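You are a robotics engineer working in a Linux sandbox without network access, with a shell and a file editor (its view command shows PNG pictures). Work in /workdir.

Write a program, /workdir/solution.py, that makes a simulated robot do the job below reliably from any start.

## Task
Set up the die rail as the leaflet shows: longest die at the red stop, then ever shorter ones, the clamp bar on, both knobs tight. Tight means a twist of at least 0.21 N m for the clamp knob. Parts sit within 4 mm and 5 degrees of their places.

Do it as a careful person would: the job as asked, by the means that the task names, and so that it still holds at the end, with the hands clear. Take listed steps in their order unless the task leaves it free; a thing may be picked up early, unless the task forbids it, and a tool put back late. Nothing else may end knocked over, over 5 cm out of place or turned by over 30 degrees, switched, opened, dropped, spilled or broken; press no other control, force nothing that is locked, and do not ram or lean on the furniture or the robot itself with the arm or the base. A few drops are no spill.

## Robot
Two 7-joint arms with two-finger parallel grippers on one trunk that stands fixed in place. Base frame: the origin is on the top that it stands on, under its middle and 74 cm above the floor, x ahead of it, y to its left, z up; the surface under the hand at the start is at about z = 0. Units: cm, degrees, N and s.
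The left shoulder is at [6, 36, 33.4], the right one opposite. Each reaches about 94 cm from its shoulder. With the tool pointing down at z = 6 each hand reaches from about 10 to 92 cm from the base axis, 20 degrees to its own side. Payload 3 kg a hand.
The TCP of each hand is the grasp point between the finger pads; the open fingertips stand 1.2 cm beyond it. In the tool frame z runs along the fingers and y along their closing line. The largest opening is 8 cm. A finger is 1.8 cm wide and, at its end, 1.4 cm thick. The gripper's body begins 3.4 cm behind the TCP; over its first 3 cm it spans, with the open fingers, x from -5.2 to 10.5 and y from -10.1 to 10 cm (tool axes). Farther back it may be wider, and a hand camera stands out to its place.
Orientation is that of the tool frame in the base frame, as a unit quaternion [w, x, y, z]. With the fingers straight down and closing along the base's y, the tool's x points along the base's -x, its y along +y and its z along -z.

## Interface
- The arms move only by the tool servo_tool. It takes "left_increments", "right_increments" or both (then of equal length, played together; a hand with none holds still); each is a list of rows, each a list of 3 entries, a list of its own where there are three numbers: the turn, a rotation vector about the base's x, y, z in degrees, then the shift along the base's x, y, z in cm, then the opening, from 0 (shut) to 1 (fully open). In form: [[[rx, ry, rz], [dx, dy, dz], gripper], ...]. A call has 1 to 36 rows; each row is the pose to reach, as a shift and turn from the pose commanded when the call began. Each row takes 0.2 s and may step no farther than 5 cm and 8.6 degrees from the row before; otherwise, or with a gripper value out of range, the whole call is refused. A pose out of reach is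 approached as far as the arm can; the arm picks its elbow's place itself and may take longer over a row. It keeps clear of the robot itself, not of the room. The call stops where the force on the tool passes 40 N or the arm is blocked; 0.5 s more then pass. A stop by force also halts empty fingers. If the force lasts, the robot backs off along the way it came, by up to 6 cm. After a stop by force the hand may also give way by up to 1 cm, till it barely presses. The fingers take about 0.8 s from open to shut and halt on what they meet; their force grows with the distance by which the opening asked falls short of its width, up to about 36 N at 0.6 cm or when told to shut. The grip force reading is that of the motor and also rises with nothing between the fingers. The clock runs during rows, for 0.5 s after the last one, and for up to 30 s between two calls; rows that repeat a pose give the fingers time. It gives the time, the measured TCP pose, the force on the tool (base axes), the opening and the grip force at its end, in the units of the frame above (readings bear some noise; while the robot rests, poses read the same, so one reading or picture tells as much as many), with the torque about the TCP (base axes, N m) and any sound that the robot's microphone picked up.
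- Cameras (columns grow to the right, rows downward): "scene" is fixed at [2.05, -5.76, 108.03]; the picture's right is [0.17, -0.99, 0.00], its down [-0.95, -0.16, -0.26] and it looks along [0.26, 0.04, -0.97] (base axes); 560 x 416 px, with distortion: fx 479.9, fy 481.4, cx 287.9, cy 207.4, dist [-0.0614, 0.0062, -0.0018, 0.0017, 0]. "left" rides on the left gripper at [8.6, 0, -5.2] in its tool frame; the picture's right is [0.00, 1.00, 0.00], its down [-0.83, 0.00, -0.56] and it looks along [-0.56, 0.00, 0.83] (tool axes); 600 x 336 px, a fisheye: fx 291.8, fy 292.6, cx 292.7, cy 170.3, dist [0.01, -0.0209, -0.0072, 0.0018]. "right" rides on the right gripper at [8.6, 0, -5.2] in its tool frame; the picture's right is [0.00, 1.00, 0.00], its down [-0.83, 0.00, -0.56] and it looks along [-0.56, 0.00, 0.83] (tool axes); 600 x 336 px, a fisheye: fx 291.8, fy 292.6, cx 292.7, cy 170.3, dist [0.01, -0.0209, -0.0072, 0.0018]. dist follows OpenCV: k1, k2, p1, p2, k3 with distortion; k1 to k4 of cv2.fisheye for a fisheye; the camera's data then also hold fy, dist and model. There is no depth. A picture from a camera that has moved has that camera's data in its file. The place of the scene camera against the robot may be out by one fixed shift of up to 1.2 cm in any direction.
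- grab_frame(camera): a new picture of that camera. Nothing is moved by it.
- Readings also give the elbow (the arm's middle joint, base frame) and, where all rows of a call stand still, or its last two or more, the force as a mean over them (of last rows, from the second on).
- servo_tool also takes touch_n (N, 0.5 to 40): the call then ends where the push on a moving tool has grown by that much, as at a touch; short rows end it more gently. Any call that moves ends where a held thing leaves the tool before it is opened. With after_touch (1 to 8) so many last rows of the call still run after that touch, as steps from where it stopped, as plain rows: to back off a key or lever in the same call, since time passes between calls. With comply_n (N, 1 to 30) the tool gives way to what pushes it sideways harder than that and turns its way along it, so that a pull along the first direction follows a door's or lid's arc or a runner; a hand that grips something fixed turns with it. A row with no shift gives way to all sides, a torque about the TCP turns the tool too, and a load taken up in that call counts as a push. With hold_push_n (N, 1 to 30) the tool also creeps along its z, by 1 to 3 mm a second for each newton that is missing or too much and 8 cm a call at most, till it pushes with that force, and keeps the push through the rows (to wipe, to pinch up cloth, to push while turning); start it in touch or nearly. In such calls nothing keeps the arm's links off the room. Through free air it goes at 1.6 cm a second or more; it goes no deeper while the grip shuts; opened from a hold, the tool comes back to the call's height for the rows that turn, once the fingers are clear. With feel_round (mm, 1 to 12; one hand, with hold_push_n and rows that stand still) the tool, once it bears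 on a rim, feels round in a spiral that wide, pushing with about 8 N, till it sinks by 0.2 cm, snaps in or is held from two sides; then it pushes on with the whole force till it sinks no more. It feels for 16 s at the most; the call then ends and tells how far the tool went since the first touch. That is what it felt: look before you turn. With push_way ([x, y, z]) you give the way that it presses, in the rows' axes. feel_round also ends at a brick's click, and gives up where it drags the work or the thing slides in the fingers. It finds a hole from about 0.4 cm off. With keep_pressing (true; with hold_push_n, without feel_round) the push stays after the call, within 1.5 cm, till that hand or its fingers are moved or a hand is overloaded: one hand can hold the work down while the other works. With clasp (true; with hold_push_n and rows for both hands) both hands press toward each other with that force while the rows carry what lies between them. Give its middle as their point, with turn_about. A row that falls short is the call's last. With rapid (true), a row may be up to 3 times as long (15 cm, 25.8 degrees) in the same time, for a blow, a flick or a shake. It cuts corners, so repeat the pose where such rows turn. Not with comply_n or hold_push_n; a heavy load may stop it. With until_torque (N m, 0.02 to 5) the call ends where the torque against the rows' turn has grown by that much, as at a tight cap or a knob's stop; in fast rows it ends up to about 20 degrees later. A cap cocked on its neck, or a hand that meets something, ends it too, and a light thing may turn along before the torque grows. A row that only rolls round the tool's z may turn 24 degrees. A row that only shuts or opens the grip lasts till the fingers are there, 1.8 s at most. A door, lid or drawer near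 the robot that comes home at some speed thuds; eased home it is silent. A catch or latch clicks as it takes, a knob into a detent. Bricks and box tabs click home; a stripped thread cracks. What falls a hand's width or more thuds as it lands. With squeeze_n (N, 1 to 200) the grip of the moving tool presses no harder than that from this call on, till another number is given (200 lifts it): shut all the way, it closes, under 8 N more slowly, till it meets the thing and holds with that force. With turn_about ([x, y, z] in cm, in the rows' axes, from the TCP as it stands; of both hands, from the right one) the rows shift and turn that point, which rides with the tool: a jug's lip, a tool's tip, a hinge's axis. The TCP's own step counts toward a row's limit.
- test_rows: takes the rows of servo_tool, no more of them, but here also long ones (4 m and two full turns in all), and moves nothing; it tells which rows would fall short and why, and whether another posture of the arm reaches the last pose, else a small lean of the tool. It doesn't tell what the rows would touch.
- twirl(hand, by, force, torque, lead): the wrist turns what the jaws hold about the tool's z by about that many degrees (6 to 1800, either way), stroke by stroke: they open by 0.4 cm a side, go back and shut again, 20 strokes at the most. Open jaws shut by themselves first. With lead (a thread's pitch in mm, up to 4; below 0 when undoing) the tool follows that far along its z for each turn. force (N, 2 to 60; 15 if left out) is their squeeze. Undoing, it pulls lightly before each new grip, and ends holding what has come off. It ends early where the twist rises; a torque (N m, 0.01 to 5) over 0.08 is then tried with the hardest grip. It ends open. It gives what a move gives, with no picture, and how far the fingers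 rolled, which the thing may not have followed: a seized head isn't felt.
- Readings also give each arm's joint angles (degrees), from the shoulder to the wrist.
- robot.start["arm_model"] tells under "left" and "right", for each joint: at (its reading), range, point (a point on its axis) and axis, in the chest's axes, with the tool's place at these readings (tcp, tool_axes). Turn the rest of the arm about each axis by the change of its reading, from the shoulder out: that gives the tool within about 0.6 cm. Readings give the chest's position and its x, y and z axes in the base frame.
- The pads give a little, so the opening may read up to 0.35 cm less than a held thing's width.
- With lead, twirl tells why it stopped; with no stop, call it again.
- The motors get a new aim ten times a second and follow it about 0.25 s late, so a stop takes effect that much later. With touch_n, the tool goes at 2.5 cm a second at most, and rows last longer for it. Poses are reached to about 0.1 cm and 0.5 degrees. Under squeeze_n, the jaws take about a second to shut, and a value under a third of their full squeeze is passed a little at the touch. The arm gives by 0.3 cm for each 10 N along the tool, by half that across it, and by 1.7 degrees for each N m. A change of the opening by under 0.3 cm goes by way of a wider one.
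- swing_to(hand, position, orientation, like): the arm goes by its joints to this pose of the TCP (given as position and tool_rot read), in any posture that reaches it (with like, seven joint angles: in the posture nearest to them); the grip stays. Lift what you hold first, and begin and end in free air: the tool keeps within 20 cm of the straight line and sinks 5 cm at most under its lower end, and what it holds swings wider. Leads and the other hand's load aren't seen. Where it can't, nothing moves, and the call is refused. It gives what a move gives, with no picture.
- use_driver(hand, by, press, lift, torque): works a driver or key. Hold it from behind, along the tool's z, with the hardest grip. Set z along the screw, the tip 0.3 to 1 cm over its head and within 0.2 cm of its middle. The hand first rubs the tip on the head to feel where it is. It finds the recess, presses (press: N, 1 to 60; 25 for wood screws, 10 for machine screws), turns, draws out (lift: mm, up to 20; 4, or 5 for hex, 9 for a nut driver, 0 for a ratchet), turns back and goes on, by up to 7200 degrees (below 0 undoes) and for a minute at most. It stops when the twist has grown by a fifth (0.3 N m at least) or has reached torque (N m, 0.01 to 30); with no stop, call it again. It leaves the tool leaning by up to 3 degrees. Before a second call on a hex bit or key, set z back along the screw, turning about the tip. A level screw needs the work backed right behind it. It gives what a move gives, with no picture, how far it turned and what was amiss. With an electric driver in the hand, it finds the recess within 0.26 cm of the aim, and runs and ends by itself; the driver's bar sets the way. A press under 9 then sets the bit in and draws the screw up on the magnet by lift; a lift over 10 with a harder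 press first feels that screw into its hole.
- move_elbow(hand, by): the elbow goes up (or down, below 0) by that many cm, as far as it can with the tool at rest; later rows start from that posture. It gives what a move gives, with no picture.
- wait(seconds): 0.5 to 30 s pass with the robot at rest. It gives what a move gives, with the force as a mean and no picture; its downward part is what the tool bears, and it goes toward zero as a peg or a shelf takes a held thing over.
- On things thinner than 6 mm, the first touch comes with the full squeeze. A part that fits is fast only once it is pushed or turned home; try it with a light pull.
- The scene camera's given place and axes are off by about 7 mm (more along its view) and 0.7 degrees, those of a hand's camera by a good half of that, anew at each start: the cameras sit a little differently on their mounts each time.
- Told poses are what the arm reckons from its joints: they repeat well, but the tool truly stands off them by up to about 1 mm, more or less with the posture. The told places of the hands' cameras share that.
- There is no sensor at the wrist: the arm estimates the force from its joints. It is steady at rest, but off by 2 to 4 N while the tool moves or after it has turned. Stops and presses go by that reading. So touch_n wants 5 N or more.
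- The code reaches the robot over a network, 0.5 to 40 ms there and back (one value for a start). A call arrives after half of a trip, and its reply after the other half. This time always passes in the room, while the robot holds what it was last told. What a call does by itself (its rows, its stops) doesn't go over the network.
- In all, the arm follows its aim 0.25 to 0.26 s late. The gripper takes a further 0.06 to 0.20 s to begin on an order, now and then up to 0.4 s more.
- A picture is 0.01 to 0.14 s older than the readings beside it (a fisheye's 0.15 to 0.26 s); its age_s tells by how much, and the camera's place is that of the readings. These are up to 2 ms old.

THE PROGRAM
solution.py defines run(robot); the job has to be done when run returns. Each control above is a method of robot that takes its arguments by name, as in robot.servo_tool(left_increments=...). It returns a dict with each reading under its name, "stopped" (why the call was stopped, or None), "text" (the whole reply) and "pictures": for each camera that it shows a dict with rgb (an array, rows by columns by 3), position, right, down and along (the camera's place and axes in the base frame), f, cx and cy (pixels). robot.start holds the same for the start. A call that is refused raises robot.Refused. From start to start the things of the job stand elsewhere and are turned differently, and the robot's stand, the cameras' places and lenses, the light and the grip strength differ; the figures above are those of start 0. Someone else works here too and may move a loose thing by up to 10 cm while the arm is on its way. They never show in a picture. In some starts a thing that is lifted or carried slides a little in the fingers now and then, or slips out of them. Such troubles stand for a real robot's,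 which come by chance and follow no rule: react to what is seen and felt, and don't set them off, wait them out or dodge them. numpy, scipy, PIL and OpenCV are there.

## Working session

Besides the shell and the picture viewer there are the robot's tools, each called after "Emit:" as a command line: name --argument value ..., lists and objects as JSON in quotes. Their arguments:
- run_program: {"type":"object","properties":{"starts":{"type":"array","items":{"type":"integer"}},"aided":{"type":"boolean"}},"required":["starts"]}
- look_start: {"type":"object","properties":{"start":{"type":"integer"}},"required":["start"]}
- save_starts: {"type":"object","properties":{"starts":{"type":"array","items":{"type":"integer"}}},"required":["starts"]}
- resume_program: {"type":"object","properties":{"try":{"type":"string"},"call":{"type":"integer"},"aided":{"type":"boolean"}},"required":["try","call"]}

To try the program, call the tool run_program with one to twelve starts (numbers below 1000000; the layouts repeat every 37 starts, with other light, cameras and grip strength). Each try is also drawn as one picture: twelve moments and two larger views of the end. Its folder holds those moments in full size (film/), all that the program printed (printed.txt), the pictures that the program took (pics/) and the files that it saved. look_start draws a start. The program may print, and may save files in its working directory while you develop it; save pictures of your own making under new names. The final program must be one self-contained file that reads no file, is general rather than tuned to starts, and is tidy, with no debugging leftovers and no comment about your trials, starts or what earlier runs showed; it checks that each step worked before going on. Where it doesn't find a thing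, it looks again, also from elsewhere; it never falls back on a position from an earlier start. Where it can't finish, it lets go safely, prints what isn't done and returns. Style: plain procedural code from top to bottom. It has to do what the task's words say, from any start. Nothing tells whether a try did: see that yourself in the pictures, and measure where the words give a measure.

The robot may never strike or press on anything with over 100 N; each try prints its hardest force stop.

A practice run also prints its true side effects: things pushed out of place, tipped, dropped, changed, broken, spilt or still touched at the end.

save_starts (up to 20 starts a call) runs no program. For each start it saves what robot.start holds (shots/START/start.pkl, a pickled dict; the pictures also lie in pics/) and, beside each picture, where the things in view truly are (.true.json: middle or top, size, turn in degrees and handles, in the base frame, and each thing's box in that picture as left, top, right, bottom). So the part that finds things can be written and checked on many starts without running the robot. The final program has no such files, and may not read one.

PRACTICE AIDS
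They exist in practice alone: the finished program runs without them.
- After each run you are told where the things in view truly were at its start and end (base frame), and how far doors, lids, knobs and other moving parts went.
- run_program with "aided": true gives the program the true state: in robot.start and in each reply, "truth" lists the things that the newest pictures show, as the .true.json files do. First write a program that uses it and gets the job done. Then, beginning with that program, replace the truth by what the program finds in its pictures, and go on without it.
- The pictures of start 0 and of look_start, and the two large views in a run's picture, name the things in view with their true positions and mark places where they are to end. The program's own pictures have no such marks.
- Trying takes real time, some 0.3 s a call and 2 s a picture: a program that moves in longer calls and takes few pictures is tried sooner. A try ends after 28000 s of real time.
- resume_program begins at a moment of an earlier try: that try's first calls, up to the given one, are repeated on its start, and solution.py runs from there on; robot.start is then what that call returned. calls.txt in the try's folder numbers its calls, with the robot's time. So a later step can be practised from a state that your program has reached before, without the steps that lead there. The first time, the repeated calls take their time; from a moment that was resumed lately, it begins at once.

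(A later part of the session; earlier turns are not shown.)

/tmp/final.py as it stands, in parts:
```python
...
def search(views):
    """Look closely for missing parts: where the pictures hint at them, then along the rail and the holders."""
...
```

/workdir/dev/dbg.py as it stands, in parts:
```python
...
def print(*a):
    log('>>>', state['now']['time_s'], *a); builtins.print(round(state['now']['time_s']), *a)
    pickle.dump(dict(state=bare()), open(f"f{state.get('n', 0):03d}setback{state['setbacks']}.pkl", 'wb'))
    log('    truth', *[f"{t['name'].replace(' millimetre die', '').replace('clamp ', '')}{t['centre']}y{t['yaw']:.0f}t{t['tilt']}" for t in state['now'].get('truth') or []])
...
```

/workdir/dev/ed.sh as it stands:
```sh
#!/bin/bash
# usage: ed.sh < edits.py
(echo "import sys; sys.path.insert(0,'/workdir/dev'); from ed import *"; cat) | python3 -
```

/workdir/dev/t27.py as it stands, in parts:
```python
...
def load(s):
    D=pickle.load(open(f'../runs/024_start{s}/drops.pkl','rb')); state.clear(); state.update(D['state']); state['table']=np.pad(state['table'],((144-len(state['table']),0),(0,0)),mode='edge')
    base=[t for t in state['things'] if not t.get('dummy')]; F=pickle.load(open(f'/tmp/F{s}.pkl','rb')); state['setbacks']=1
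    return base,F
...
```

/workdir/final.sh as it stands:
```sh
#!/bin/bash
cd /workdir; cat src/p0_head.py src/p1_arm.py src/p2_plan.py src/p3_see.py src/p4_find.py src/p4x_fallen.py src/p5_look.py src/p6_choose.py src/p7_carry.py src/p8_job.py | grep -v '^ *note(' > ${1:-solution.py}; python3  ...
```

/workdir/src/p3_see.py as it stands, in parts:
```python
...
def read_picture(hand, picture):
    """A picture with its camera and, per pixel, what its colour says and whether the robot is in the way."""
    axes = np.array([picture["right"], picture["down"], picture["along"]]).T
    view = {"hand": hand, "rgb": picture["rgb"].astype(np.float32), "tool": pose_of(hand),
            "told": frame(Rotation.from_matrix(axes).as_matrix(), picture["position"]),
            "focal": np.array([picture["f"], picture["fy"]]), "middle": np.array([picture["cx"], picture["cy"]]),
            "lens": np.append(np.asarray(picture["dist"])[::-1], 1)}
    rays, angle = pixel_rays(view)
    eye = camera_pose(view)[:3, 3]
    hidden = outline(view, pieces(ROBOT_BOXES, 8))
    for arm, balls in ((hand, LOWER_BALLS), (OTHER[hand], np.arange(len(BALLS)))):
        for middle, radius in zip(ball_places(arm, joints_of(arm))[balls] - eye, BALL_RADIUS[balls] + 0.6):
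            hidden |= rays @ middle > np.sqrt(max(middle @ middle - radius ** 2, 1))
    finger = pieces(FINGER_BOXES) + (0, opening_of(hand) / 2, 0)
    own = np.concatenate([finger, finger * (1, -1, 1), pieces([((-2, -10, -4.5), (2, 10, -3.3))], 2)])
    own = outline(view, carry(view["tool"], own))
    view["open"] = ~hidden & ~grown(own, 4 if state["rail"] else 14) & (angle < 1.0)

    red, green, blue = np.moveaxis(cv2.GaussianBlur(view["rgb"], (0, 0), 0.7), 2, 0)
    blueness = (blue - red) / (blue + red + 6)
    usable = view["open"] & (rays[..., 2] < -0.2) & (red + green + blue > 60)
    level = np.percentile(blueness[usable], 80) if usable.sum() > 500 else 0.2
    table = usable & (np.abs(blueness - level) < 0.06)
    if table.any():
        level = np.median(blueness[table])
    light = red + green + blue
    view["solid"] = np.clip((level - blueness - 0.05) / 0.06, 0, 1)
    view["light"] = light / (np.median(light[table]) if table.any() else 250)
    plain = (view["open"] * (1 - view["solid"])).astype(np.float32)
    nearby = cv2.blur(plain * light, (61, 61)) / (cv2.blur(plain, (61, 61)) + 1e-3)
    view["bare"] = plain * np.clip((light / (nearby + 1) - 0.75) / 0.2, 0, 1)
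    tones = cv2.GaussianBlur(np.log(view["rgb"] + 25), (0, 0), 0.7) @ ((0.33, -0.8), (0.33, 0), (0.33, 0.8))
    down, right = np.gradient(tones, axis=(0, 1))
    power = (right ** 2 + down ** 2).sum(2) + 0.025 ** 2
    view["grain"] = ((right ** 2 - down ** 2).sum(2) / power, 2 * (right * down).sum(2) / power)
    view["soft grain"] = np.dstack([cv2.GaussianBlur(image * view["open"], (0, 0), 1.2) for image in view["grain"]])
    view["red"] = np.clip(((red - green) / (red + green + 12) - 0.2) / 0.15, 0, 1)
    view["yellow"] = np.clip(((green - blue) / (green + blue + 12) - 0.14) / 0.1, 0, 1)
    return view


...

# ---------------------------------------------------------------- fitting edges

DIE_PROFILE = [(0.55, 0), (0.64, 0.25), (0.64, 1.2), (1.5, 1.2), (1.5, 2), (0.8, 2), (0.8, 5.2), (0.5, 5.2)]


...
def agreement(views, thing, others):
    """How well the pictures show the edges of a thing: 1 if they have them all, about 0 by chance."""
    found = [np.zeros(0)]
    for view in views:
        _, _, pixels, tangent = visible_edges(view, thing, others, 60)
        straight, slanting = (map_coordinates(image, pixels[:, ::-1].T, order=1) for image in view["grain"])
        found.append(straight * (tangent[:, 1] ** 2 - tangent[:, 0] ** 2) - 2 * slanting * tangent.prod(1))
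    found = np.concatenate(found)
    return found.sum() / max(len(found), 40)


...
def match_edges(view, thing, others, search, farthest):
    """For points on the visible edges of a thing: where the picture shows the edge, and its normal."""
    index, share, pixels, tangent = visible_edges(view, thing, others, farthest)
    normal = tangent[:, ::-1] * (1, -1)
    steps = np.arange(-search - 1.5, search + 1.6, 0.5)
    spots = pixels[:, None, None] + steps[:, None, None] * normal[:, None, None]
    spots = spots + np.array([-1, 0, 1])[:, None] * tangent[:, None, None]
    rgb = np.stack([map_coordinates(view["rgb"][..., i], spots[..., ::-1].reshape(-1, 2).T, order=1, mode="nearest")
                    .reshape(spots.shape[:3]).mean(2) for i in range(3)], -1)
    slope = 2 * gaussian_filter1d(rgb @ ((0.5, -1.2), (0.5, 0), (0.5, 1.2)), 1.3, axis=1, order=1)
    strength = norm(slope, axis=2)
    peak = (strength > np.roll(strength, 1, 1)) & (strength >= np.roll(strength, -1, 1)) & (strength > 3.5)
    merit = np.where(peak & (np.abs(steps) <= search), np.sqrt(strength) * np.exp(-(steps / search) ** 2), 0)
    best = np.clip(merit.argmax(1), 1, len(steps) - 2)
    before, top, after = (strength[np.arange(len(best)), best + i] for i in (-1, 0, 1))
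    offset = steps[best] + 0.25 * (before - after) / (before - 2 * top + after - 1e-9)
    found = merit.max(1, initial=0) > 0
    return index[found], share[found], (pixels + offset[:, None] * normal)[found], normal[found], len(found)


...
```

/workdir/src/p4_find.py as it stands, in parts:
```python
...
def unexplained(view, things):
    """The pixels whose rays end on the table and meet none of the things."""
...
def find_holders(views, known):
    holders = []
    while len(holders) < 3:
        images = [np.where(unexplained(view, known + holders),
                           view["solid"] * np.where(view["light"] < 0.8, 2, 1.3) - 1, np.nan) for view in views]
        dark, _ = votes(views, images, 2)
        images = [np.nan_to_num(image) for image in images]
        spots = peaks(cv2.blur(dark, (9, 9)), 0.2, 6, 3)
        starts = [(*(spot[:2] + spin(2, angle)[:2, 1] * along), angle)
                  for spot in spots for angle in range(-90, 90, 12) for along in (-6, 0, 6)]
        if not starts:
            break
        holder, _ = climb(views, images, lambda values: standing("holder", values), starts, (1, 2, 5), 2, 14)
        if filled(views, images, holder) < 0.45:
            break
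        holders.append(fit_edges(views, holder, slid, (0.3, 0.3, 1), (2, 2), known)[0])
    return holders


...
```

```bash
cd /workdir/dev && export OMP_NUM_THREADS=1 OPENBLAS_NUM_THREADS=1 && grep -n '"rgb"\|grain"' ../src/*.py | cut -c1-190; ./ed.sh <<'E'
sub('p3_see.py','''"rgb": picture["rgb"].astype(np.float32), "tool"''','''"rgb": picture["rgb"], "tool"''')
sub('p3_see.py','''    red, green, blue = np.moveaxis(cv2.GaussianBlur(view["rgb"], (0, 0), 0.7), 2, 0)''','''    rgb = view["rgb"].astype(np.float32)
    red, green, blue = np.moveaxis(cv2.GaussianBlur(rgb, (0, 0), 0.7), 2, 0)''')
sub('p3_see.py','np.log(view["rgb"] + 25)','np.log(rgb + 25)')
cut('p3_see.py','    view["grain"] = ','    view["red"] =','''    grain = np.dstack([(right ** 2 - down ** 2).sum(2) / power, 2 * (right * down).sum(2) / power])
    view["grain"] = np.round(100 * grain).astype(np.int8)
    view["soft grain"] = cv2.GaussianBlur(grain * view["open"][..., None], (0, 0), 1.2).astype(np.float16)
''')
sub('p3_see.py','''        straight, slanting = (map_coordinates(image, pixels[:, ::-1].T, order=1) for image in view["grain"])
''','''        straight, slanting = between_pixels(view["grain"], pixels).T / 100
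''')
cut('p3_see.py','    rgb = np.stack([map_coordinates(','    slope = 2 *','''    rgb = between_pixels(view["rgb"], spots).mean(2)
''')
sub('p3_see.py','''

# ---------------------------------------------------------------- fitting edges
''','''

def between_pixels(image, pixels):
    """The channels of an image at fractional pixels."""
    return np.stack([map_coordinates(channel, np.moveaxis(pixels[..., ::-1], -1, 0), float, order=1, mode="nearest")
                     for channel in np.moveaxis(image, 2, 0)], -1)


# ---------------------------------------------------------------- fitting edges
''')
sub('p4_find.py','''        images = [np.where(unexplained(view, known + holders),
                           view["solid"] * np.where(view["light"] < 0.8, 2, 1.3) - 1, np.nan) for view in views]
''','''        images = [np.where(unexplained(view, known + holders),
                           np.where(view["light"] < 0.8, 2 * view["solid"], 1.3 * view["solid"]) - 1, np.nan)
                  for view in views]
''')
E
cd ..; ./final.sh; cd dev; (python3 t38.py ../solution.py 027_start78 > a.txt 2>&1 & python3 t38.py ../solution.py 027_start90 > b.txt 2>&1; wait); cat a.txt | head -23; head -23 b.txt | tail -16; grep -A14 -m1 STOCK ../runs/027_start90/log.txt
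```

```text
../src/p3_see.py:24:    rows, columns = view["rgb"].shape[:2]
../src/p3_see.py:58:    return paint(np.zeros(view["rgb"].shape[:2], np.uint8), project(view, corners[ahead])) > 0
../src/p3_see.py:62:    mask = np.zeros(view["rgb"].shape[:2], bool)
../src/p3_see.py:71:    view = {"hand": hand, "rgb": picture["rgb"].astype(np.float32), "tool": pose_of(hand),
../src/p3_see.py:86:    red, green, blue = np.moveaxis(cv2.GaussianBlur(view["rgb"], (0, 0), 0.7), 2, 0)
../src/p3_see.py:99:    tones = cv2.GaussianBlur(np.log(view["rgb"] + 25), (0, 0), 0.7) @ ((0.33, -0.8), (0.33, 0), (0.33, 0.8))
../src/p3_see.py:102:    view["grain"] = ((right ** 2 - down ** 2).sum(2) / power, 2 * (right * down).sum(2) / power)
../src/p3_see.py:103:    view["soft grain"] = np.dstack([cv2.GaussianBlur(image * view["open"], (0, 0), 1.2) for image in view["grain"]])
../src/p3_see.py:218:        straight, slanting = (map_coordinates(image, pixels[:, ::-1].T, order=1) for image in view["grain"])
../src/p3_see.py:237:            total += np.einsum("poi,pi->o", view["soft grain"][rows, columns], wanted)
../src/p3_see.py:255:    rgb = np.stack([map_coordinates(view["rgb"][..., i], spots[..., ::-1].reshape(-1, 2).T, order=1, mode="nearest")
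unused top ['run']
2125 lines
imported (100, 101)
survey 10 (201, 201) 1
find_leaflet 10 (204, 204) 3
measure_rail 16 (240, 240) 14
find_leaflet 16 (241, 241) 14
find_bar 16 (246, 258) 14
find_upright_knobs 16 (246, 258) 15
find_holders 16 (240, 260) 18
find_dies 18 (262, 264) 49
rail [ 3.285e+01 -2.000e-02  2.800e+00] -0.1
leaflet [63.24  1.64 13.15] 3.0
bar [14.1  -6.45  0.5 ] 179.2
knob [40.68 16.98  1.2 ] -0.0
knob [47.27  3.42  1.2 ] -0.0
holder [35.01 33.5   1.1 ] 0.1
holder [ 34.97 -33.53   1.1 ] -0.1
50 mm die [ 42.17 -37.07   2.6 ] 19.0
70 mm die [17.59 24.41  2.6 ] 44.5
40 mm die [29.   28.05  2.6 ] 29.2
30 mm die [ 26.02 -30.18   2.6 ] -124.0
25 mm die [ 49.69 -15.73   2.6 ] 169.6
15 mm die [ 20.85 -29.5    2.6 ] 93.7
20 mm die [32.07 50.73  2.6 ] 143.2
find_holders 16 (237, 258) 18
find_dies 18 (251, 261) 54
rail [32.86 -0.06  2.8 ] -0.3
leaflet [60.63 -6.91 13.15] 3.6
bar [15.18 -4.18  0.5 ] 166.6
knob [44.38  9.94  1.2 ] -0.0
knob [45.39  3.21  1.2 ] -0.0
holder [35.09 33.39  1.1 ] -0.1
holder [ 34.93 -33.56   1.1 ] -0.1
70 mm die [22.09 20.28  2.6 ] 156.3
50 mm die [ 34.9  -31.06   3.6 ] 90.0
40 mm die [24.98 27.52  2.6 ] 151.1
30 mm die [ 42.62 -46.13   2.6 ] -99.2
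15 mm die [ 27.55 -27.45   2.6 ] 50.8
25 mm die [ 22.4  -30.16   2.6 ] -158.5
20 mm die [28.92 44.4   2.6 ] -133.8
STOCK {'left': [0.2, 0.07, 0.04, -0.41, -0.25, 0.13], 'right': [0.2, -0.33, -0.06, -0.1, -0.11, -0.2]}
   rail 1.0  [32.86 -0.06  2.8 ] -0.3 
   leaflet 0.87  [60.63 -6.91 13.15] 3.6 
   bar 1.0  [15.18 -4.18  0.5 ] 166.6 
   knob 1.0  [44.38  9.94  1.2 ] -0.0 
   knob 1.0  [45.39  3.21  1.2 ] -0.0 
   holder 1.0  [35.09 33.39  1.1 ] -0.1 
   holder 1.0  [ 34.93 -33.56   1.1 ] -0.1 
   70 mm die 1.0  [22.09 20.28  2.6 ] 156.3 
   50 mm die 1.0 True [ 34.9  -31.06   3.6 ] 90.0 
   40 mm die 1.0  [24.98 27.52  2.6 ] 151.1 
   30 mm die 1.0  [ 42.62 -46.13   2.6 ] -99.2 
   15 mm die 1.0  [ 27.55 -27.45   2.6 ] 50.8 
   25 mm die 1.0  [ 22.4  -30.16   2.6 ] -158.5 
   20 mm die 1.0  [28.92 44.4   2.6 ] -133.8 
```

```bash
cd /workdir && python3 -c "
import numpy as np, solution as s
im=np.zeros((10,10,3),np.uint8)
print(s.between_pixels(im,np.zeros((0,2))).shape, s.between_pixels(im,np.zeros((0,9,3,2))).mean(2).shape, s.between_pixels(im[...,:2].astype(np.int8),np.zeros((0,2))).T.shape)" && cp solution.py final_v2.py
```

```text
(0, 3) (0, 9, 3) (2, 0)
```

Emit:
run_program --starts '[692095,647266,708186,590198,391457,449142,153218,255596]' --aided false

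```text
start 692095: the program ran to its end; ended at 1027 s after 450 calls; force stops 0; side effects: none; picture: runs/031_start692095/film.png
truly, at the start (base frame, cm): seventy millimetre die middle [23.4, 30.6, 2.6], turned -39.0 degrees; fifty millimetre die middle [26.9, -27.0, 2.6], turned -57.0 degrees; forty millimetre die middle [44.8, 21.1, 2.6], turned -134.0 degrees; thirty millimetre die middle [15.5, -44.8, 2.6], turned -134.0 degrees; twenty five millimetre die middle [43.0, -23.3, 2.6], turned 119.0 degrees; twenty millimetre die middle [42.5, 37.7, 2.6], turned 129.0 degrees; fifteen millimetre die middle [41.7, -42.1, 2.6], turned -164.0 degrees; clamp bar middle [19.6, 0.1, 0.5], turned 87.0 degrees; clamp knob middle [44.4, 9.3, 1.2], turned -121.0 degrees; clamp knob middle [43.3, -3.1, 1.2], turned 20.0 degrees; die leaflet middle [64.9, -5.6, 13.3], turned -96.0 degrees; die holder middle [35.0, 33.5, 1.1], turned -90.0 degrees; die holder middle [35.0, -33.5, 1.1], turned -90.0 degrees
truly, at the end (base frame, cm): seventy millimetre die middle [34.0, 9.1, 4.4], turned 90.0 degrees; fifty millimetre die middle [34.0, 3.1, 4.4], turned 90.0 degrees; forty millimetre die middle [34.0, -1.4, 4.4], turned 90.0 degrees; thirty millimetre die middle [34.0, -4.9, 4.4], turned 90.0 degrees; twenty five millimetre die middle [34.0, -7.6, 4.4], turned -90.0 degrees; twenty millimetre die middle [34.0, -9.9, 4.4], turned 90.0 degrees; fifteen millimetre die middle [34.0, -11.7, 4.4], turned -90.0 degrees; clamp bar middle [31.5, 0.0, 4.3], turned 90.0 degrees; clamp knob middle [31.6, 16.5, 6.0], turned -95.0 degrees; clamp knob middle [31.6, -16.5, 6.0], turned 163.0 degrees
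The die rail is set up.

start 647266: the program ran to its end; ended at 1269 s after 607 calls; force stops 0; side effects: none; picture: runs/031_start647266/film.png
truly, at the start (base frame, cm): seventy millimetre die middle [35.8, 34.4, 3.6], turned -85.0 degrees; fifty millimetre die middle [35.0, -36.0, 3.6], turned -90.0 degrees; forty millimetre die middle [36.6, 25.9, 3.6], turned -85.0 degrees; thirty millimetre die middle [37.6, -56.3, 2.6], turned 123.0 degrees; twenty five millimetre die middle [22.5, -35.6, 2.6], turned 42.0 degrees; twenty millimetre die middle [23.5, 31.0, 2.6], turned 88.0 degrees; fifteen millimetre die middle [41.7, -40.6, 2.6], turned 77.0 degrees; clamp bar middle [21.4, -11.2, 0.5], turned -93.0 degrees; clamp knob middle [41.6, -11.4, 1.2], turned -64.0 degrees; clamp knob middle [45.2, -23.1, 1.2], turned 164.0 degrees; die leaflet middle [60.9, 1.6, 13.3], turned -84.0 degrees; die holder middle [35.0, -38.5, 1.1], turned -90.0 degrees; die holder middle [35.9, 33.4, 1.1], turned -85.0 degrees
truly, at the end (base frame, cm): seventy millimetre die middle [34.0, 4.1, 4.4], turned -90.0 degrees; fifty millimetre die middle [34.0, -1.9, 4.4], turned -90.0 degrees; forty millimetre die middle [34.0, -6.4, 4.4], turned 90.0 degrees; thirty millimetre die middle [34.0, -9.9, 4.4], turned -90.0 degrees; twenty five millimetre die middle [34.0, -12.6, 4.4], turned -90.0 degrees; twenty millimetre die middle [34.0, -14.9, 4.4], turned -90.0 degrees; fifteen millimetre die middle [34.0, -16.7, 4.4], turned 90.0 degrees; clamp bar middle [31.6, -5.0, 4.3], turned -90.0 degrees; clamp knob middle [31.6, 11.5, 6.0], turned 67.0 degrees; clamp knob middle [31.6, -21.5, 6.0], turned -179.0 degrees
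Trying again: the 70 mm die has slipped.
Trying again: the 70 mm die is not where it was.
The die rail is set up.

start 708186: the program ran to its end; ended at 1617 s after 797 calls; force stops 0; side effects: none; picture: runs/031_start708186/film.png
truly, at the start (base frame, cm): seventy millimetre die middle [22.8, 41.6, 2.6], turned 145.0 degrees; fifty millimetre die middle [39.6, -18.2, 3.6], turned -97.0 degrees; forty millimetre die middle [34.0, 28.7, 2.6], turned -145.0 degrees; thirty millimetre die middle [44.3, -38.3, 2.6], turned -109.0 degrees; twenty five millimetre die middle [26.4, -19.4, 2.6], turned 1.0 degrees; twenty millimetre die middle [53.1, 44.8, 1.0], turned 101.0 degrees; fifteen millimetre die middle [22.0, -29.2, 2.6], turned 104.0 degrees; clamp bar middle [13.1, 0.4, 0.5], turned 96.0 degrees; clamp knob middle [41.7, -2.4, 1.2], turned -108.0 degrees; clamp knob middle [50.3, -19.9, 1.2], turned -117.0 degrees; die holder middle [44.5, 31.6, 1.1], turned -94.0 degrees; die leaflet middle [62.5, 9.4, 13.3], turned -86.0 degrees; die holder middle [39.3, -20.7, 1.1], turned -97.0 degrees
truly, at the end (base frame, cm): seventy millimetre die middle [34.0, 14.1, 4.4], turned -90.0 degrees; fifty millimetre die middle [34.0, 8.1, 4.4], turned -90.0 degrees; forty millimetre die middle [34.0, 3.6, 4.4], turned -90.0 degrees; thirty millimetre die middle [34.0, 0.1, 4.4], turned -90.0 degrees; twenty five millimetre die middle [34.0, -2.7, 4.4], turned -90.0 degrees; twenty millimetre die middle [69.1, 28.8, 1.6], turned 50.0 degrees; fifteen millimetre die middle [22.0, -29.2, 2.6], turned 104.0 degrees; clamp bar middle [13.1, 0.4, 0.5], turned 96.0 degrees; clamp knob middle [41.7, -2.4, 1.2], turned -108.0 degrees; clamp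 knob middle [50.3, -19.9, 1.2], turned -117.0 degrees
Trying again: the left arm was stopped on its way: stopped (left hand): the held thing left the tool; the commanded pose is now the measured one.
Trying again: the 20 mm die is not to be seen.
Trying again: the 20 mm die is not to be seen.
Not done: the 20 mm die, the 15 mm die, the clamp bar, a tight knob, a tight knob.

start 590198: the program ran to its end; ended at 1089 s after 468 calls; force stops 0; side effects: none; picture: runs/031_start590198/film.png
truly, at the start (base frame, cm): seventy millimetre die middle [19.6, 20.8, 2.6], turned -158.0 degrees; fifty millimetre die middle [26.8, -34.3, 2.6], turned -146.0 degrees; forty millimetre die middle [42.1, 23.4, 2.6], turned 119.0 degrees; thirty millimetre die middle [17.8, -49.7, 2.6], turned 55.0 degrees; twenty five millimetre die middle [54.5, -25.2, 2.6], turned 154.0 degrees; fifteen millimetre die middle [44.7, -36.8, 2.6], turned -25.0 degrees; clamp bar middle [22.4, -8.1, 0.5], turned -93.0 degrees; clamp knob middle [48.0, 14.1, 1.2], turned 54.0 degrees; clamp knob middle [48.6, 0.8, 1.2], turned 160.0 degrees; die holder middle [35.0, -33.5, 1.1], turned -90.0 degrees; die leaflet middle [65.4, 9.4, 13.3], turned -96.0 degrees; die holder middle [35.0, 33.5, 1.1], turned -90.0 degrees
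truly, at the end (base frame, cm): seventy millimetre die middle [34.0, 9.1, 4.4], turned -90.0 degrees; fifty millimetre die middle [34.0, 3.1, 4.4], turned 90.0 degrees; forty millimetre die middle [34.0, -1.4, 4.4], turned 90.0 degrees; thirty millimetre die middle [34.0, -4.9, 4.4], turned 90.0 degrees; twenty five millimetre die middle [34.0, -7.6, 4.4], turned 90.0 degrees; twenty millimetre die middle [34.0, -9.9, 4.4], turned -90.0 degrees; fifteen millimetre die middle [34.0, -11.7, 4.4], turned 90.0 degrees; clamp bar middle [31.6, -0.1, 4.3], turned -90.0 degrees; clamp knob middle [31.6, 16.5, 6.0], turned -51.0 degrees; clamp knob middle [31.6, -16.5, 6.0], turned -61.0 degrees
The die rail is set up.

start 391457: the program ran to its end; ended at 1453 s after 693 calls; force stops 0; side effects: none; picture: runs/031_start391457/film.png
truly, at the start (base frame, cm): seventy millimetre die middle [19.8, 24.1, 2.6], turned -140.0 degrees; fifty millimetre die middle [35.0, -31.0, 3.6], turned -90.0 degrees; forty millimetre die middle [30.5, 21.4, 2.6], turned -154.0 degrees; thirty millimetre die middle [38.7, -49.2, 2.6], turned -160.0 degrees; twenty five millimetre die middle [24.3, -20.6, 2.6], turned 91.0 degrees; twenty millimetre die middle [29.7, 50.6, 1.0], turned -26.0 degrees; fifteen millimetre die middle [25.6, -29.9, 2.6], turned 84.0 degrees; clamp bar middle [14.1, -6.6, 0.5], turned 82.0 degrees; clamp knob middle [41.1, 1.7, 1.2], turned 40.0 degrees; clamp knob middle [42.8, -6.5, 1.2], turned -11.0 degrees; die leaflet middle [58.8, -4.3, 13.3], turned -88.0 degrees; die holder middle [35.0, -33.5, 1.1], turned -90.0 degrees; die holder middle [35.0, 33.5, 1.1], turned -90.0 degrees
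truly, at the end (base frame, cm): seventy millimetre die middle [34.0, 9.1, 4.4], turned 90.0 degrees; fifty millimetre die middle [34.0, 3.1, 4.4], turned -90.0 degrees; forty millimetre die middle [34.0, -1.4, 4.4], turned 90.0 degrees; thirty millimetre die middle [34.0, -4.9, 4.4], turned -90.0 degrees; twenty five millimetre die middle [34.0, -7.6, 4.4], turned 90.0 degrees; twenty millimetre die middle [34.0, -9.9, 4.4], turned -90.0 degrees; fifteen millimetre die middle [34.0, -11.7, 4.4], turned -90.0 degrees; clamp bar middle [31.6, 0.0, 4.3], turned 90.0 degrees; clamp knob middle [31.6, 16.5, 6.0], turned 86.0 degrees; clamp knob middle [31.6, -16.5, 6.0], turned -140.0 degrees
Trying again: the left arm was stopped on its way: stopped (left hand): the held thing left the tool; the commanded pose is now the measured one.
Trying again: the fingers missed the 15 mm die.
The die rail is set up.

start 449142: the program ran to its end; ended at 1082 s after 472 calls; force stops 0; side effects: none; picture: runs/031_start449142/film.png
truly, at the start (base frame, cm): seventy millimetre die middle [42.7, 31.2, 3.6], turned -62.0 degrees; forty millimetre die middle [19.7, 16.2, 2.6], turned 85.0 degrees; thirty millimetre die middle [53.7, -42.1, 2.6], turned 88.0 degrees; twenty five millimetre die middle [44.2, -23.1, 2.6], turned 98.0 degrees; twenty millimetre die middle [30.1, 34.6, 2.6], turned -61.0 degrees; fifteen millimetre die middle [52.0, -34.4, 2.6], turned 113.0 degrees; clamp bar middle [20.5, -7.8, 0.5], turned 89.0 degrees; clamp knob middle [41.5, 8.5, 1.2], turned -124.0 degrees; clamp knob middle [45.3, -5.6, 1.2], turned 10.0 degrees; die leaflet middle [62.1, -9.2, 13.3], turned -86.0 degrees; die holder middle [35.0, -38.5, 1.1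], turned -90.0 degrees; die holder middle [43.1, 30.3, 1.1], turned -62.0 degrees
truly, at the end (base frame, cm): seventy millimetre die middle [34.0, 4.1, 4.4], turned -90.0 degrees; fifty millimetre die middle [34.0, -1.9, 4.4], turned -90.0 degrees; forty millimetre die middle [34.0, -6.4, 4.4], turned 90.0 degrees; thirty millimetre die middle [34.0, -9.9, 4.4], turned -90.0 degrees; twenty five millimetre die middle [34.0, -12.6, 4.4], turned 90.0 degrees; twenty millimetre die middle [34.0, -14.9, 4.4], turned -90.0 degrees; fifteen millimetre die middle [34.0, -16.7, 4.4], turned -90.0 degrees; clamp bar middle [31.6, -5.0, 4.3], turned -90.0 degrees; clamp knob middle [31.6, 11.5, 6.0], turned -103.0 degrees; clamp knob middle [31.6, -21.5, 6.0], turned -116.0 degrees
The die rail is set up.

start 153218: the program ran to its end; ended at 1081 s after 465 calls; force stops 0; side effects: none; picture: runs/031_start153218/film.png
truly, at the start (base frame, cm): seventy millimetre die middle [18.3, 27.0, 2.6], turned -165.0 degrees; fifty millimetre die middle [39.6, -28.9, 2.6], turned -180.0 degrees; forty millimetre die middle [27.0, 26.4, 2.6], turned -114.0 degrees; thirty millimetre die middle [44.1, -49.8, 2.6], turned -55.0 degrees; twenty five millimetre die middle [25.1, -25.6, 2.6], turned -109.0 degrees; twenty millimetre die middle [20.9, 38.2, 2.6], turned 98.0 degrees; fifteen millimetre die middle [56.1, -30.8, 2.6], turned 97.0 degrees; clamp bar middle [20.7, 4.1, 0.5], turned 84.0 degrees; clamp knob middle [49.7, 2.3, 1.2], turned 128.0 degrees; clamp knob middle [45.8, -15.3, 1.2], turned 122.0 degrees; die leaflet middle [66.8, 3.3, 13.3], turned -87.0 degrees; die holder middle [35.0, 33.5, 1.1], turned -90.0 degrees; die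 holder middle [33.9, -33.9, 1.1], turned -96.0 degrees
truly, at the end (base frame, cm): seventy millimetre die middle [34.0, 9.1, 4.4], turned -90.0 degrees; fifty millimetre die middle [34.0, 3.1, 4.4], turned -90.0 degrees; forty millimetre die middle [34.0, -1.4, 4.4], turned 90.0 degrees; thirty millimetre die middle [34.0, -4.9, 4.4], turned 90.0 degrees; twenty five millimetre die middle [34.0, -7.6, 4.4], turned 90.0 degrees; twenty millimetre die middle [34.0, -9.9, 4.4], turned -90.0 degrees; fifteen millimetre die middle [34.0, -11.7, 4.4], turned -90.0 degrees; clamp bar middle [31.5, 0.0, 4.3], turned 90.0 degrees; clamp knob middle [31.6, 16.5, 6.0], turned 27.0 degrees; clamp knob middle [31.6, -16.5, 6.0], turned -34.0 degrees
The die rail is set up.

start 255596: the program ran to its end; ended at 1150 s after 518 calls; force stops 0; side effects: none; picture: runs/031_start255596/film.png
truly, at the start (base frame, cm): seventy millimetre die middle [23.1, 32.1, 2.6], turned 118.0 degrees; fifty millimetre die middle [18.6, -34.5, 2.6], turned -110.0 degrees; forty millimetre die middle [26.9, 19.9, 2.6], turned 116.0 degrees; thirty millimetre die middle [27.3, -43.4, 2.6], turned -31.0 degrees; twenty five millimetre die middle [26.3, -21.9, 1.3], turned 157.0 degrees; twenty millimetre die middle [21.2, 44.7, 1.0], turned 1.0 degrees; fifteen millimetre die middle [48.7, -36.1, 2.6], turned -167.0 degrees; clamp bar middle [15.1, -2.4, 0.5], turned 83.0 degrees; clamp knob middle [45.0, 7.1, 1.2], turned -91.0 degrees; clamp knob middle [46.1, -11.9, 1.2], turned 72.0 degrees; die leaflet middle [61.3, 5.6, 13.3], turned -94.0 degrees; die holder middle [35.0, 33.5, 1.1], turned -90.0 degrees; die holder middle [35.0, -33.5, 1.1], turned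 -90.0 degrees
truly, at the end (base frame, cm): seventy millimetre die middle [34.0, 9.1, 4.4], turned -90.0 degrees; fifty millimetre die middle [34.0, 3.1, 4.4], turned 90.0 degrees; forty millimetre die middle [34.0, -1.4, 4.4], turned 90.0 degrees; thirty millimetre die middle [34.0, -4.9, 4.4], turned -90.0 degrees; twenty five millimetre die middle [34.0, -7.6, 4.4], turned 90.0 degrees; twenty millimetre die middle [34.0, -9.9, 4.4], turned 90.0 degrees; fifteen millimetre die middle [34.0, -11.7, 4.4], turned -90.0 degrees; clamp bar middle [31.6, 0.0, 4.3], turned 90.0 degrees; clamp knob middle [31.6, 16.5, 6.0], turned -14.0 degrees; clamp knob middle [31.6, -16.5, 6.0], turned 54.0 degrees
The die rail is set up.
```

```bash
cd /workdir && cmp solution.py final_v2.py && echo same; ls runs/031_start708186/pics | grep png | tr '\n' ' ' | cut -c1-2500; echo; wc -l runs/031_start708186/calls.txt; ls runs/031_start708186/film; sed -n '1,3p' runs/031_start708186/calls.txt
```

```text
same
000_left.png 000_right.png 000_scene.png 007_left.png 011_left.png 014_left.png 018_left.png 021_left.png 026_right.png 030_right.png 033_right.png 037_right.png 040_right.png 045_right.png 049_right.png 056_right.png 064_left.png 068_left.png 073_left.png 081_right.png 087_right.png 094_right.png 107_right.png 112_right.png 124_right.png 130_right.png 139_right.png 144_right.png 156_right.png 160_right.png 169_right.png 174_right.png 186_right.png 190_right.png 199_right.png 203_right.png 215_right.png 223_left.png 233_left.png 237_left.png 249_left.png 256_left.png 267_left.png 281_left.png 292_left.png 295_left.png 298_left.png 301_left.png 304_left.png 309_right.png 312_right.png 315_right.png 318_right.png 321_right.png 326_right.png 332_right.png 338_left.png 345_right.png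 349_right.png 356_left.png 361_left.png 364_left.png 368_left.png 375_right.png 378_right.png 384_left.png 391_right.png 396_right.png 400_right.png 404_right.png 407_right.png 413_right.png 417_right.png 423_left.png 429_right.png 436_left.png 441_left.png 447_right.png 453_left.png 460_right.png 466_left.png 471_left.png 474_left.png 478_left.png 482_left.png 487_left.png 491_left.png 496_left.png 499_left.png 504_left.png 507_left.png 511_left.png 518_right.png 521_right.png 527_left.png 533_right.png 536_right.png 540_right.png 545_right.png 551_left.png 557_right.png 561_right.png 567_left.png 573_right.png 576_right.png 582_left.png 586_left.png 589_left.png 592_left.png 595_left.png 600_right.png 603_right.png 607_right.png 610_right.png 613_right.png 617_right.png 623_right.png 626_right.png 630_right.png 636_left.png 639_left.png 644_left.png 647_left.png 651_left.png 658_right.png 661_right.png 667_left.png 673_right.png 678_right.png 681_right.png 686_right.png 689_right.png 694_right.png 698_right.png 704_left.png 710_right.png 717_left.png 722_left.png 728_right.png 734_left.png 737_left.png 743_right.png 746_right.png 753_left.png 759_right.png 762_right.png 765_right.png 770_right.png 777_left.png 783_right.png 786_right.png 792_left.png 798_right.png 804_left.png 809_left.png 812_left.png 816_left.png 820_left.png 825_left.png 829_left.png 833_left.png 836_left.png 841_left.png 844_left.png 850_right.png 853_right.png 

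797 runs/031_start708186/calls.txt
00_0s.png
01_36s.png
02_100s.png
03_172s.png
04_243s.png
05_374s.png
06_517s.png
07_854s.png
08_997s.png
09_1164s.png
10_1448s.png
11_1617s.png
1 1.6 s servo_tool
2 3.1 s wait
3 5.4 s swing_to
```

View /workdir/runs/031_start708186/film.png

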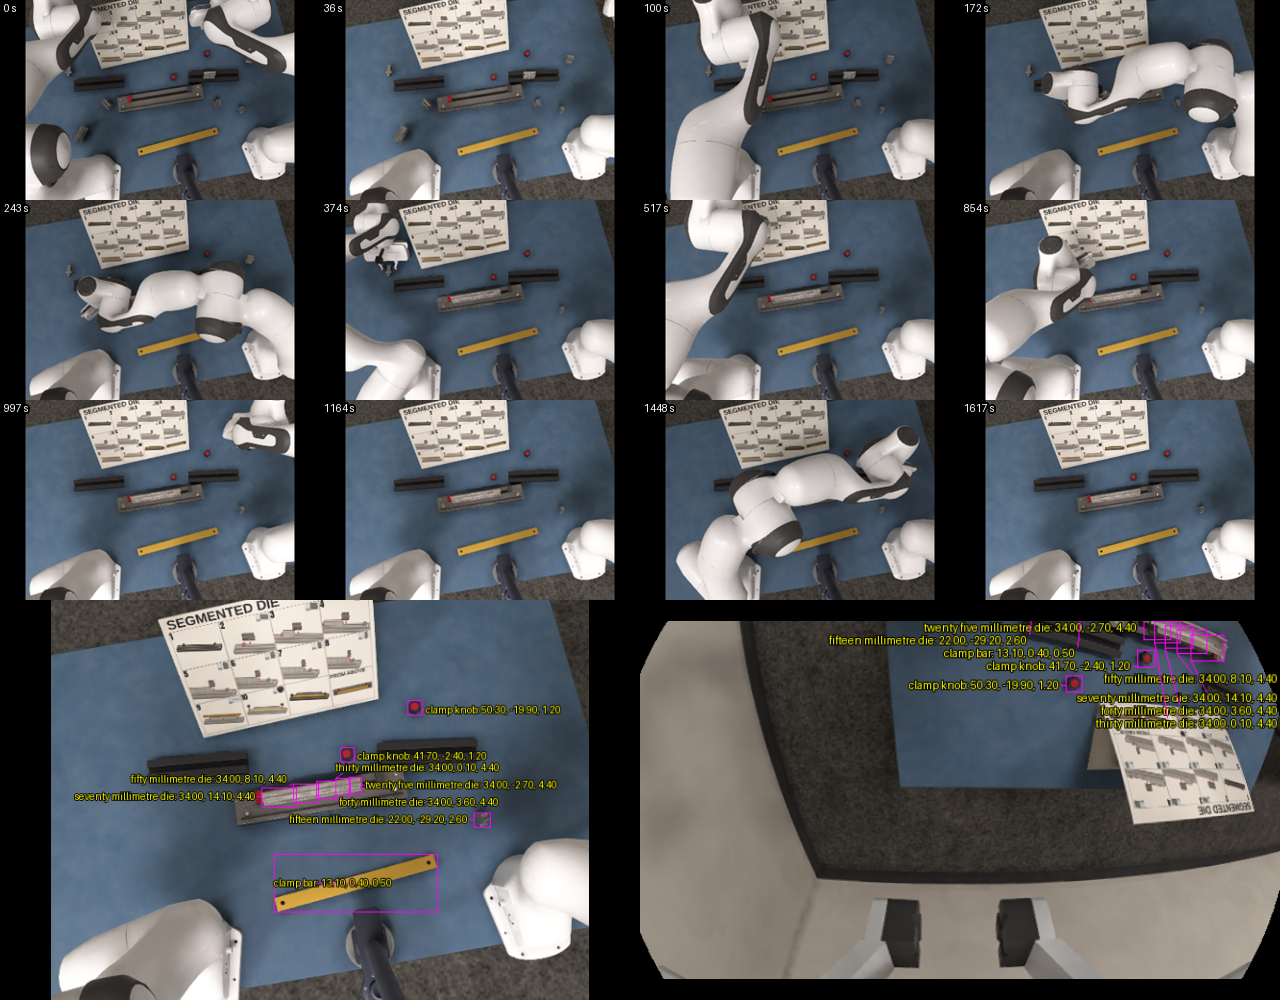

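```bash
cd /workdir/runs/031_start708186 && python3 - <<'E'
import cv2,numpy as np,json
ns=['223_left','237_left','256_left','267_left','281_left','295_left','298_left','301_left','304_left']
ims=[]
for n in ns:
    im=cv2.imread(f'pics/{n}.png'); j=json.load(open(f'pics/{n}.json')); cv2.putText(im,n+str(np.round(j['position']).tolist()),(5,18),0,0.55,(0,255,255),1); ims.append(im)
cv2.imwrite('/workdir/dev/v.png',np.vstack([np.hstack(ims[i:i+3]) for i in (0,3,6)]))
E
sed -n '205,275p' calls.txt | tr '\n' ';'
```

```text
205 342.6 s grab_frame;206 344.9 s servo_tool;207 347.8 s servo_tool;208 348.9 s servo_tool;209 349.9 s servo_tool;210 351.8 s servo_tool;211 353.2 s servo_tool;212 354.5 s servo_tool;213 356.1 s servo_tool;214 357.2 s servo_tool;215 358.3 s wait;216 358.3 s grab_frame;217 361.4 s servo_tool;218 362.7 s swing_to;219 365.1 s swing_to;220 367.4 s swing_to;221 368.6 s swing_to;222 369.6 s wait;223 369.6 s grab_frame;224 370.9 s servo_tool;225 374.4 s servo_tool;226 375.8 s servo_tool;227 377.1 s servo_tool;228 378.7 s servo_tool;229 380.9 s swing_to;230 383.2 s swing_to;231 385.4 s swing_to;232 386.4 s wait;233 386.5 s grab_frame;234 388.3 s servo_tool;235 391.2 s servo_tool;236 393.8 s servo_tool;237 395.2 s servo_tool;238 396.3 s servo_tool;239 397.9 s servo_tool;240 399.2 s servo_tool;241 401.0 s servo_tool;242 403.1 s swing_to;243 405.3 s swing_to;244 407.5 s swing_to;245 408.5 s wait;246 408.6 s grab_frame;247 409.9 s servo_tool;248 413.2 s servo_tool;249 414.6 s servo_tool;250 415.9 s servo_tool;251 417.5 s servo_tool;252 419.7 s swing_to;253 421.2 s wait;254 423.7 s swing_to;255 424.7 s wait;256 424.8 s grab_frame;257 427.2 s swing_to;258 428.2 s wait;259 428.2 s grab_frame;260 430.2 s swing_to;261 431.3 s wait;262 431.3 s grab_frame;263 433.1 s swing_to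;264 434.2 s wait;265 434.2 s grab_frame;266 435.9 s swing_to;267 436.9 s wait;268 436.9 s grab_frame;269 438.9 s swing_to;270 441.1 s swing_to;271 442.1 s wait;272 442.1 s grab_frame;273 445.1 s swing_to;274 446.2 s wait;275 446.2 s grab_frame;
```

View /workdir/dev/v.png

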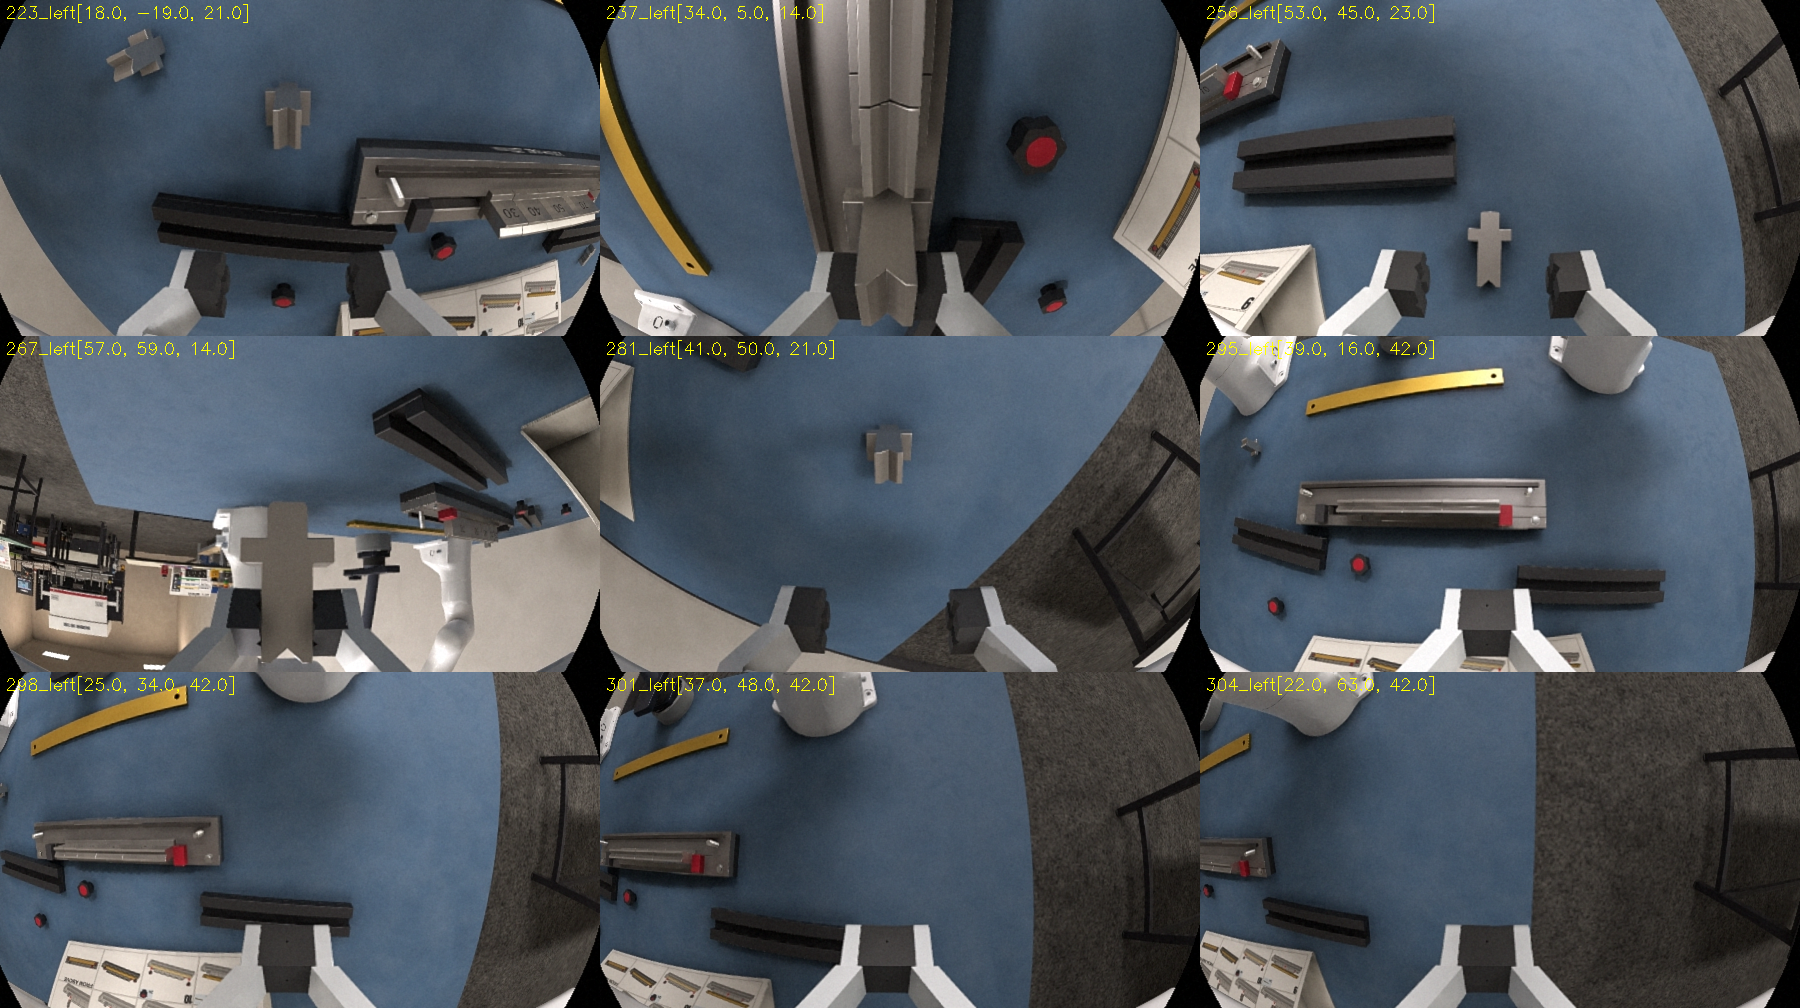

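```bash
cd /workdir && python3 - <<'E'
import glob,re,numpy as np
N={'70':'seventy','50':'fifty','40':'forty','30':'thirty','25':'twenty five','20':'twenty','15':'fifteen'}
for f in sorted(glob.glob('runs/*/log.txt')):
    if f.startswith(('runs/022','runs/024')): continue
    L=open(f).read().split('\n'); plan=None
    for i,l in enumerate(L):
        if l.startswith('PLAN'): plan=l
        if l.startswith('>>>') and ('slipped' in l or 'left the tool' in l) and plan:
            mv=[x for x in L[:i] if x.startswith('   . s')]
            pos=lambda x: np.array(eval(re.search(r' [lr] (\[[^\]]*\])',x).group(1)))
            p=pos(mv[-1]); q=pos(mv[-2]); w=plan.split()[1]; key=N.get(w,w)
            tr=[x for x in L[i+1:] if x.startswith('    truth')][0]
            st=next((j for j in range(i,len(L)) if L[j].startswith('STOCK')),None)
            nm=' '.join(plan.split()[1:4]) if w in N else w
            got=[x for x in L[st+1:st+16] if x.strip().startswith(nm)] if st else []
            e=np.array([float(v) for v in re.search(r'\[([^\]]*)\]',got[0]).group(1).split()]) if got else None
            print(f.split('/')[1],nm,mv[-1].split()[1],'from',q.round(),'to',p.round(),'landed',None if e is None else e.round(),'' if e is None else round(np.linalg.norm((e-p)[:2])))
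E
```

```text
018_start0 30 mm die swing_to from [ 50. -26.  13.] to [ 48. -25.  16.] landed [ 43. -41.   2.] 17
018_start0 bar servo_tool from [34. 16.  9.] to [31. 16.  9.] landed [31.  0.  5.] 16
018_start2 40 mm die servo_tool from [39. 20.  6.] to [39. 20. 15.] landed [52. 27.  2.] 15
018_start2 30 mm die swing_to from [ 40. -37.  15.] to [ 37. -12.  16.] landed None 
025_start39 20 mm die servo_tool from [45. 42.  6.] to [45. 42. 15.] landed [47. 39.  1.] 4
025_start39 20 mm die servo_tool from [52. 39.  6.] to [52. 39. 15.] landed [49. 40.  1.] 3
025_start39 20 mm die servo_tool from [48. 41.  3.] to [48. 41. 13.] landed [45. 41.  1.] 3
025_start50 70 mm die servo_tool from [33. 44.  3.] to [33. 44. 13.] landed [34. 44.  1.] 1
027_start110 70 mm die swing_to from [40. 20. 17.] to [34.  4. 15.] landed [37. 16.  2.] 13
027_start110 70 mm die servo_tool from [57. 33.  6.] to [57. 33. 16.] landed [63. 29.  1.] 7
027_start110 25 mm die servo_tool from [ 44. -23.   6.] to [ 44. -23.  15.] landed [ 46. -19.   1.] 4
027_start110 25 mm die servo_tool from [23. 22.  3.] to [23. 22. 13.] landed [23. 22.  1.] 0
027_start85 30 mm die servo_tool from [ 45. -57.   6.] to [ 45. -57.  15.] landed [ 43. -60.   1.] 3
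027_start85 30 mm die swing_to from [ 43. -62.  13.] to [ 44. -57.  13.] landed [ 59. -62.   1.] 15
027_start88 30 mm die servo_tool from [ 51. -33.   6.] to [ 51. -33.  15.] landed [ 50. -42.   1.] 8
```

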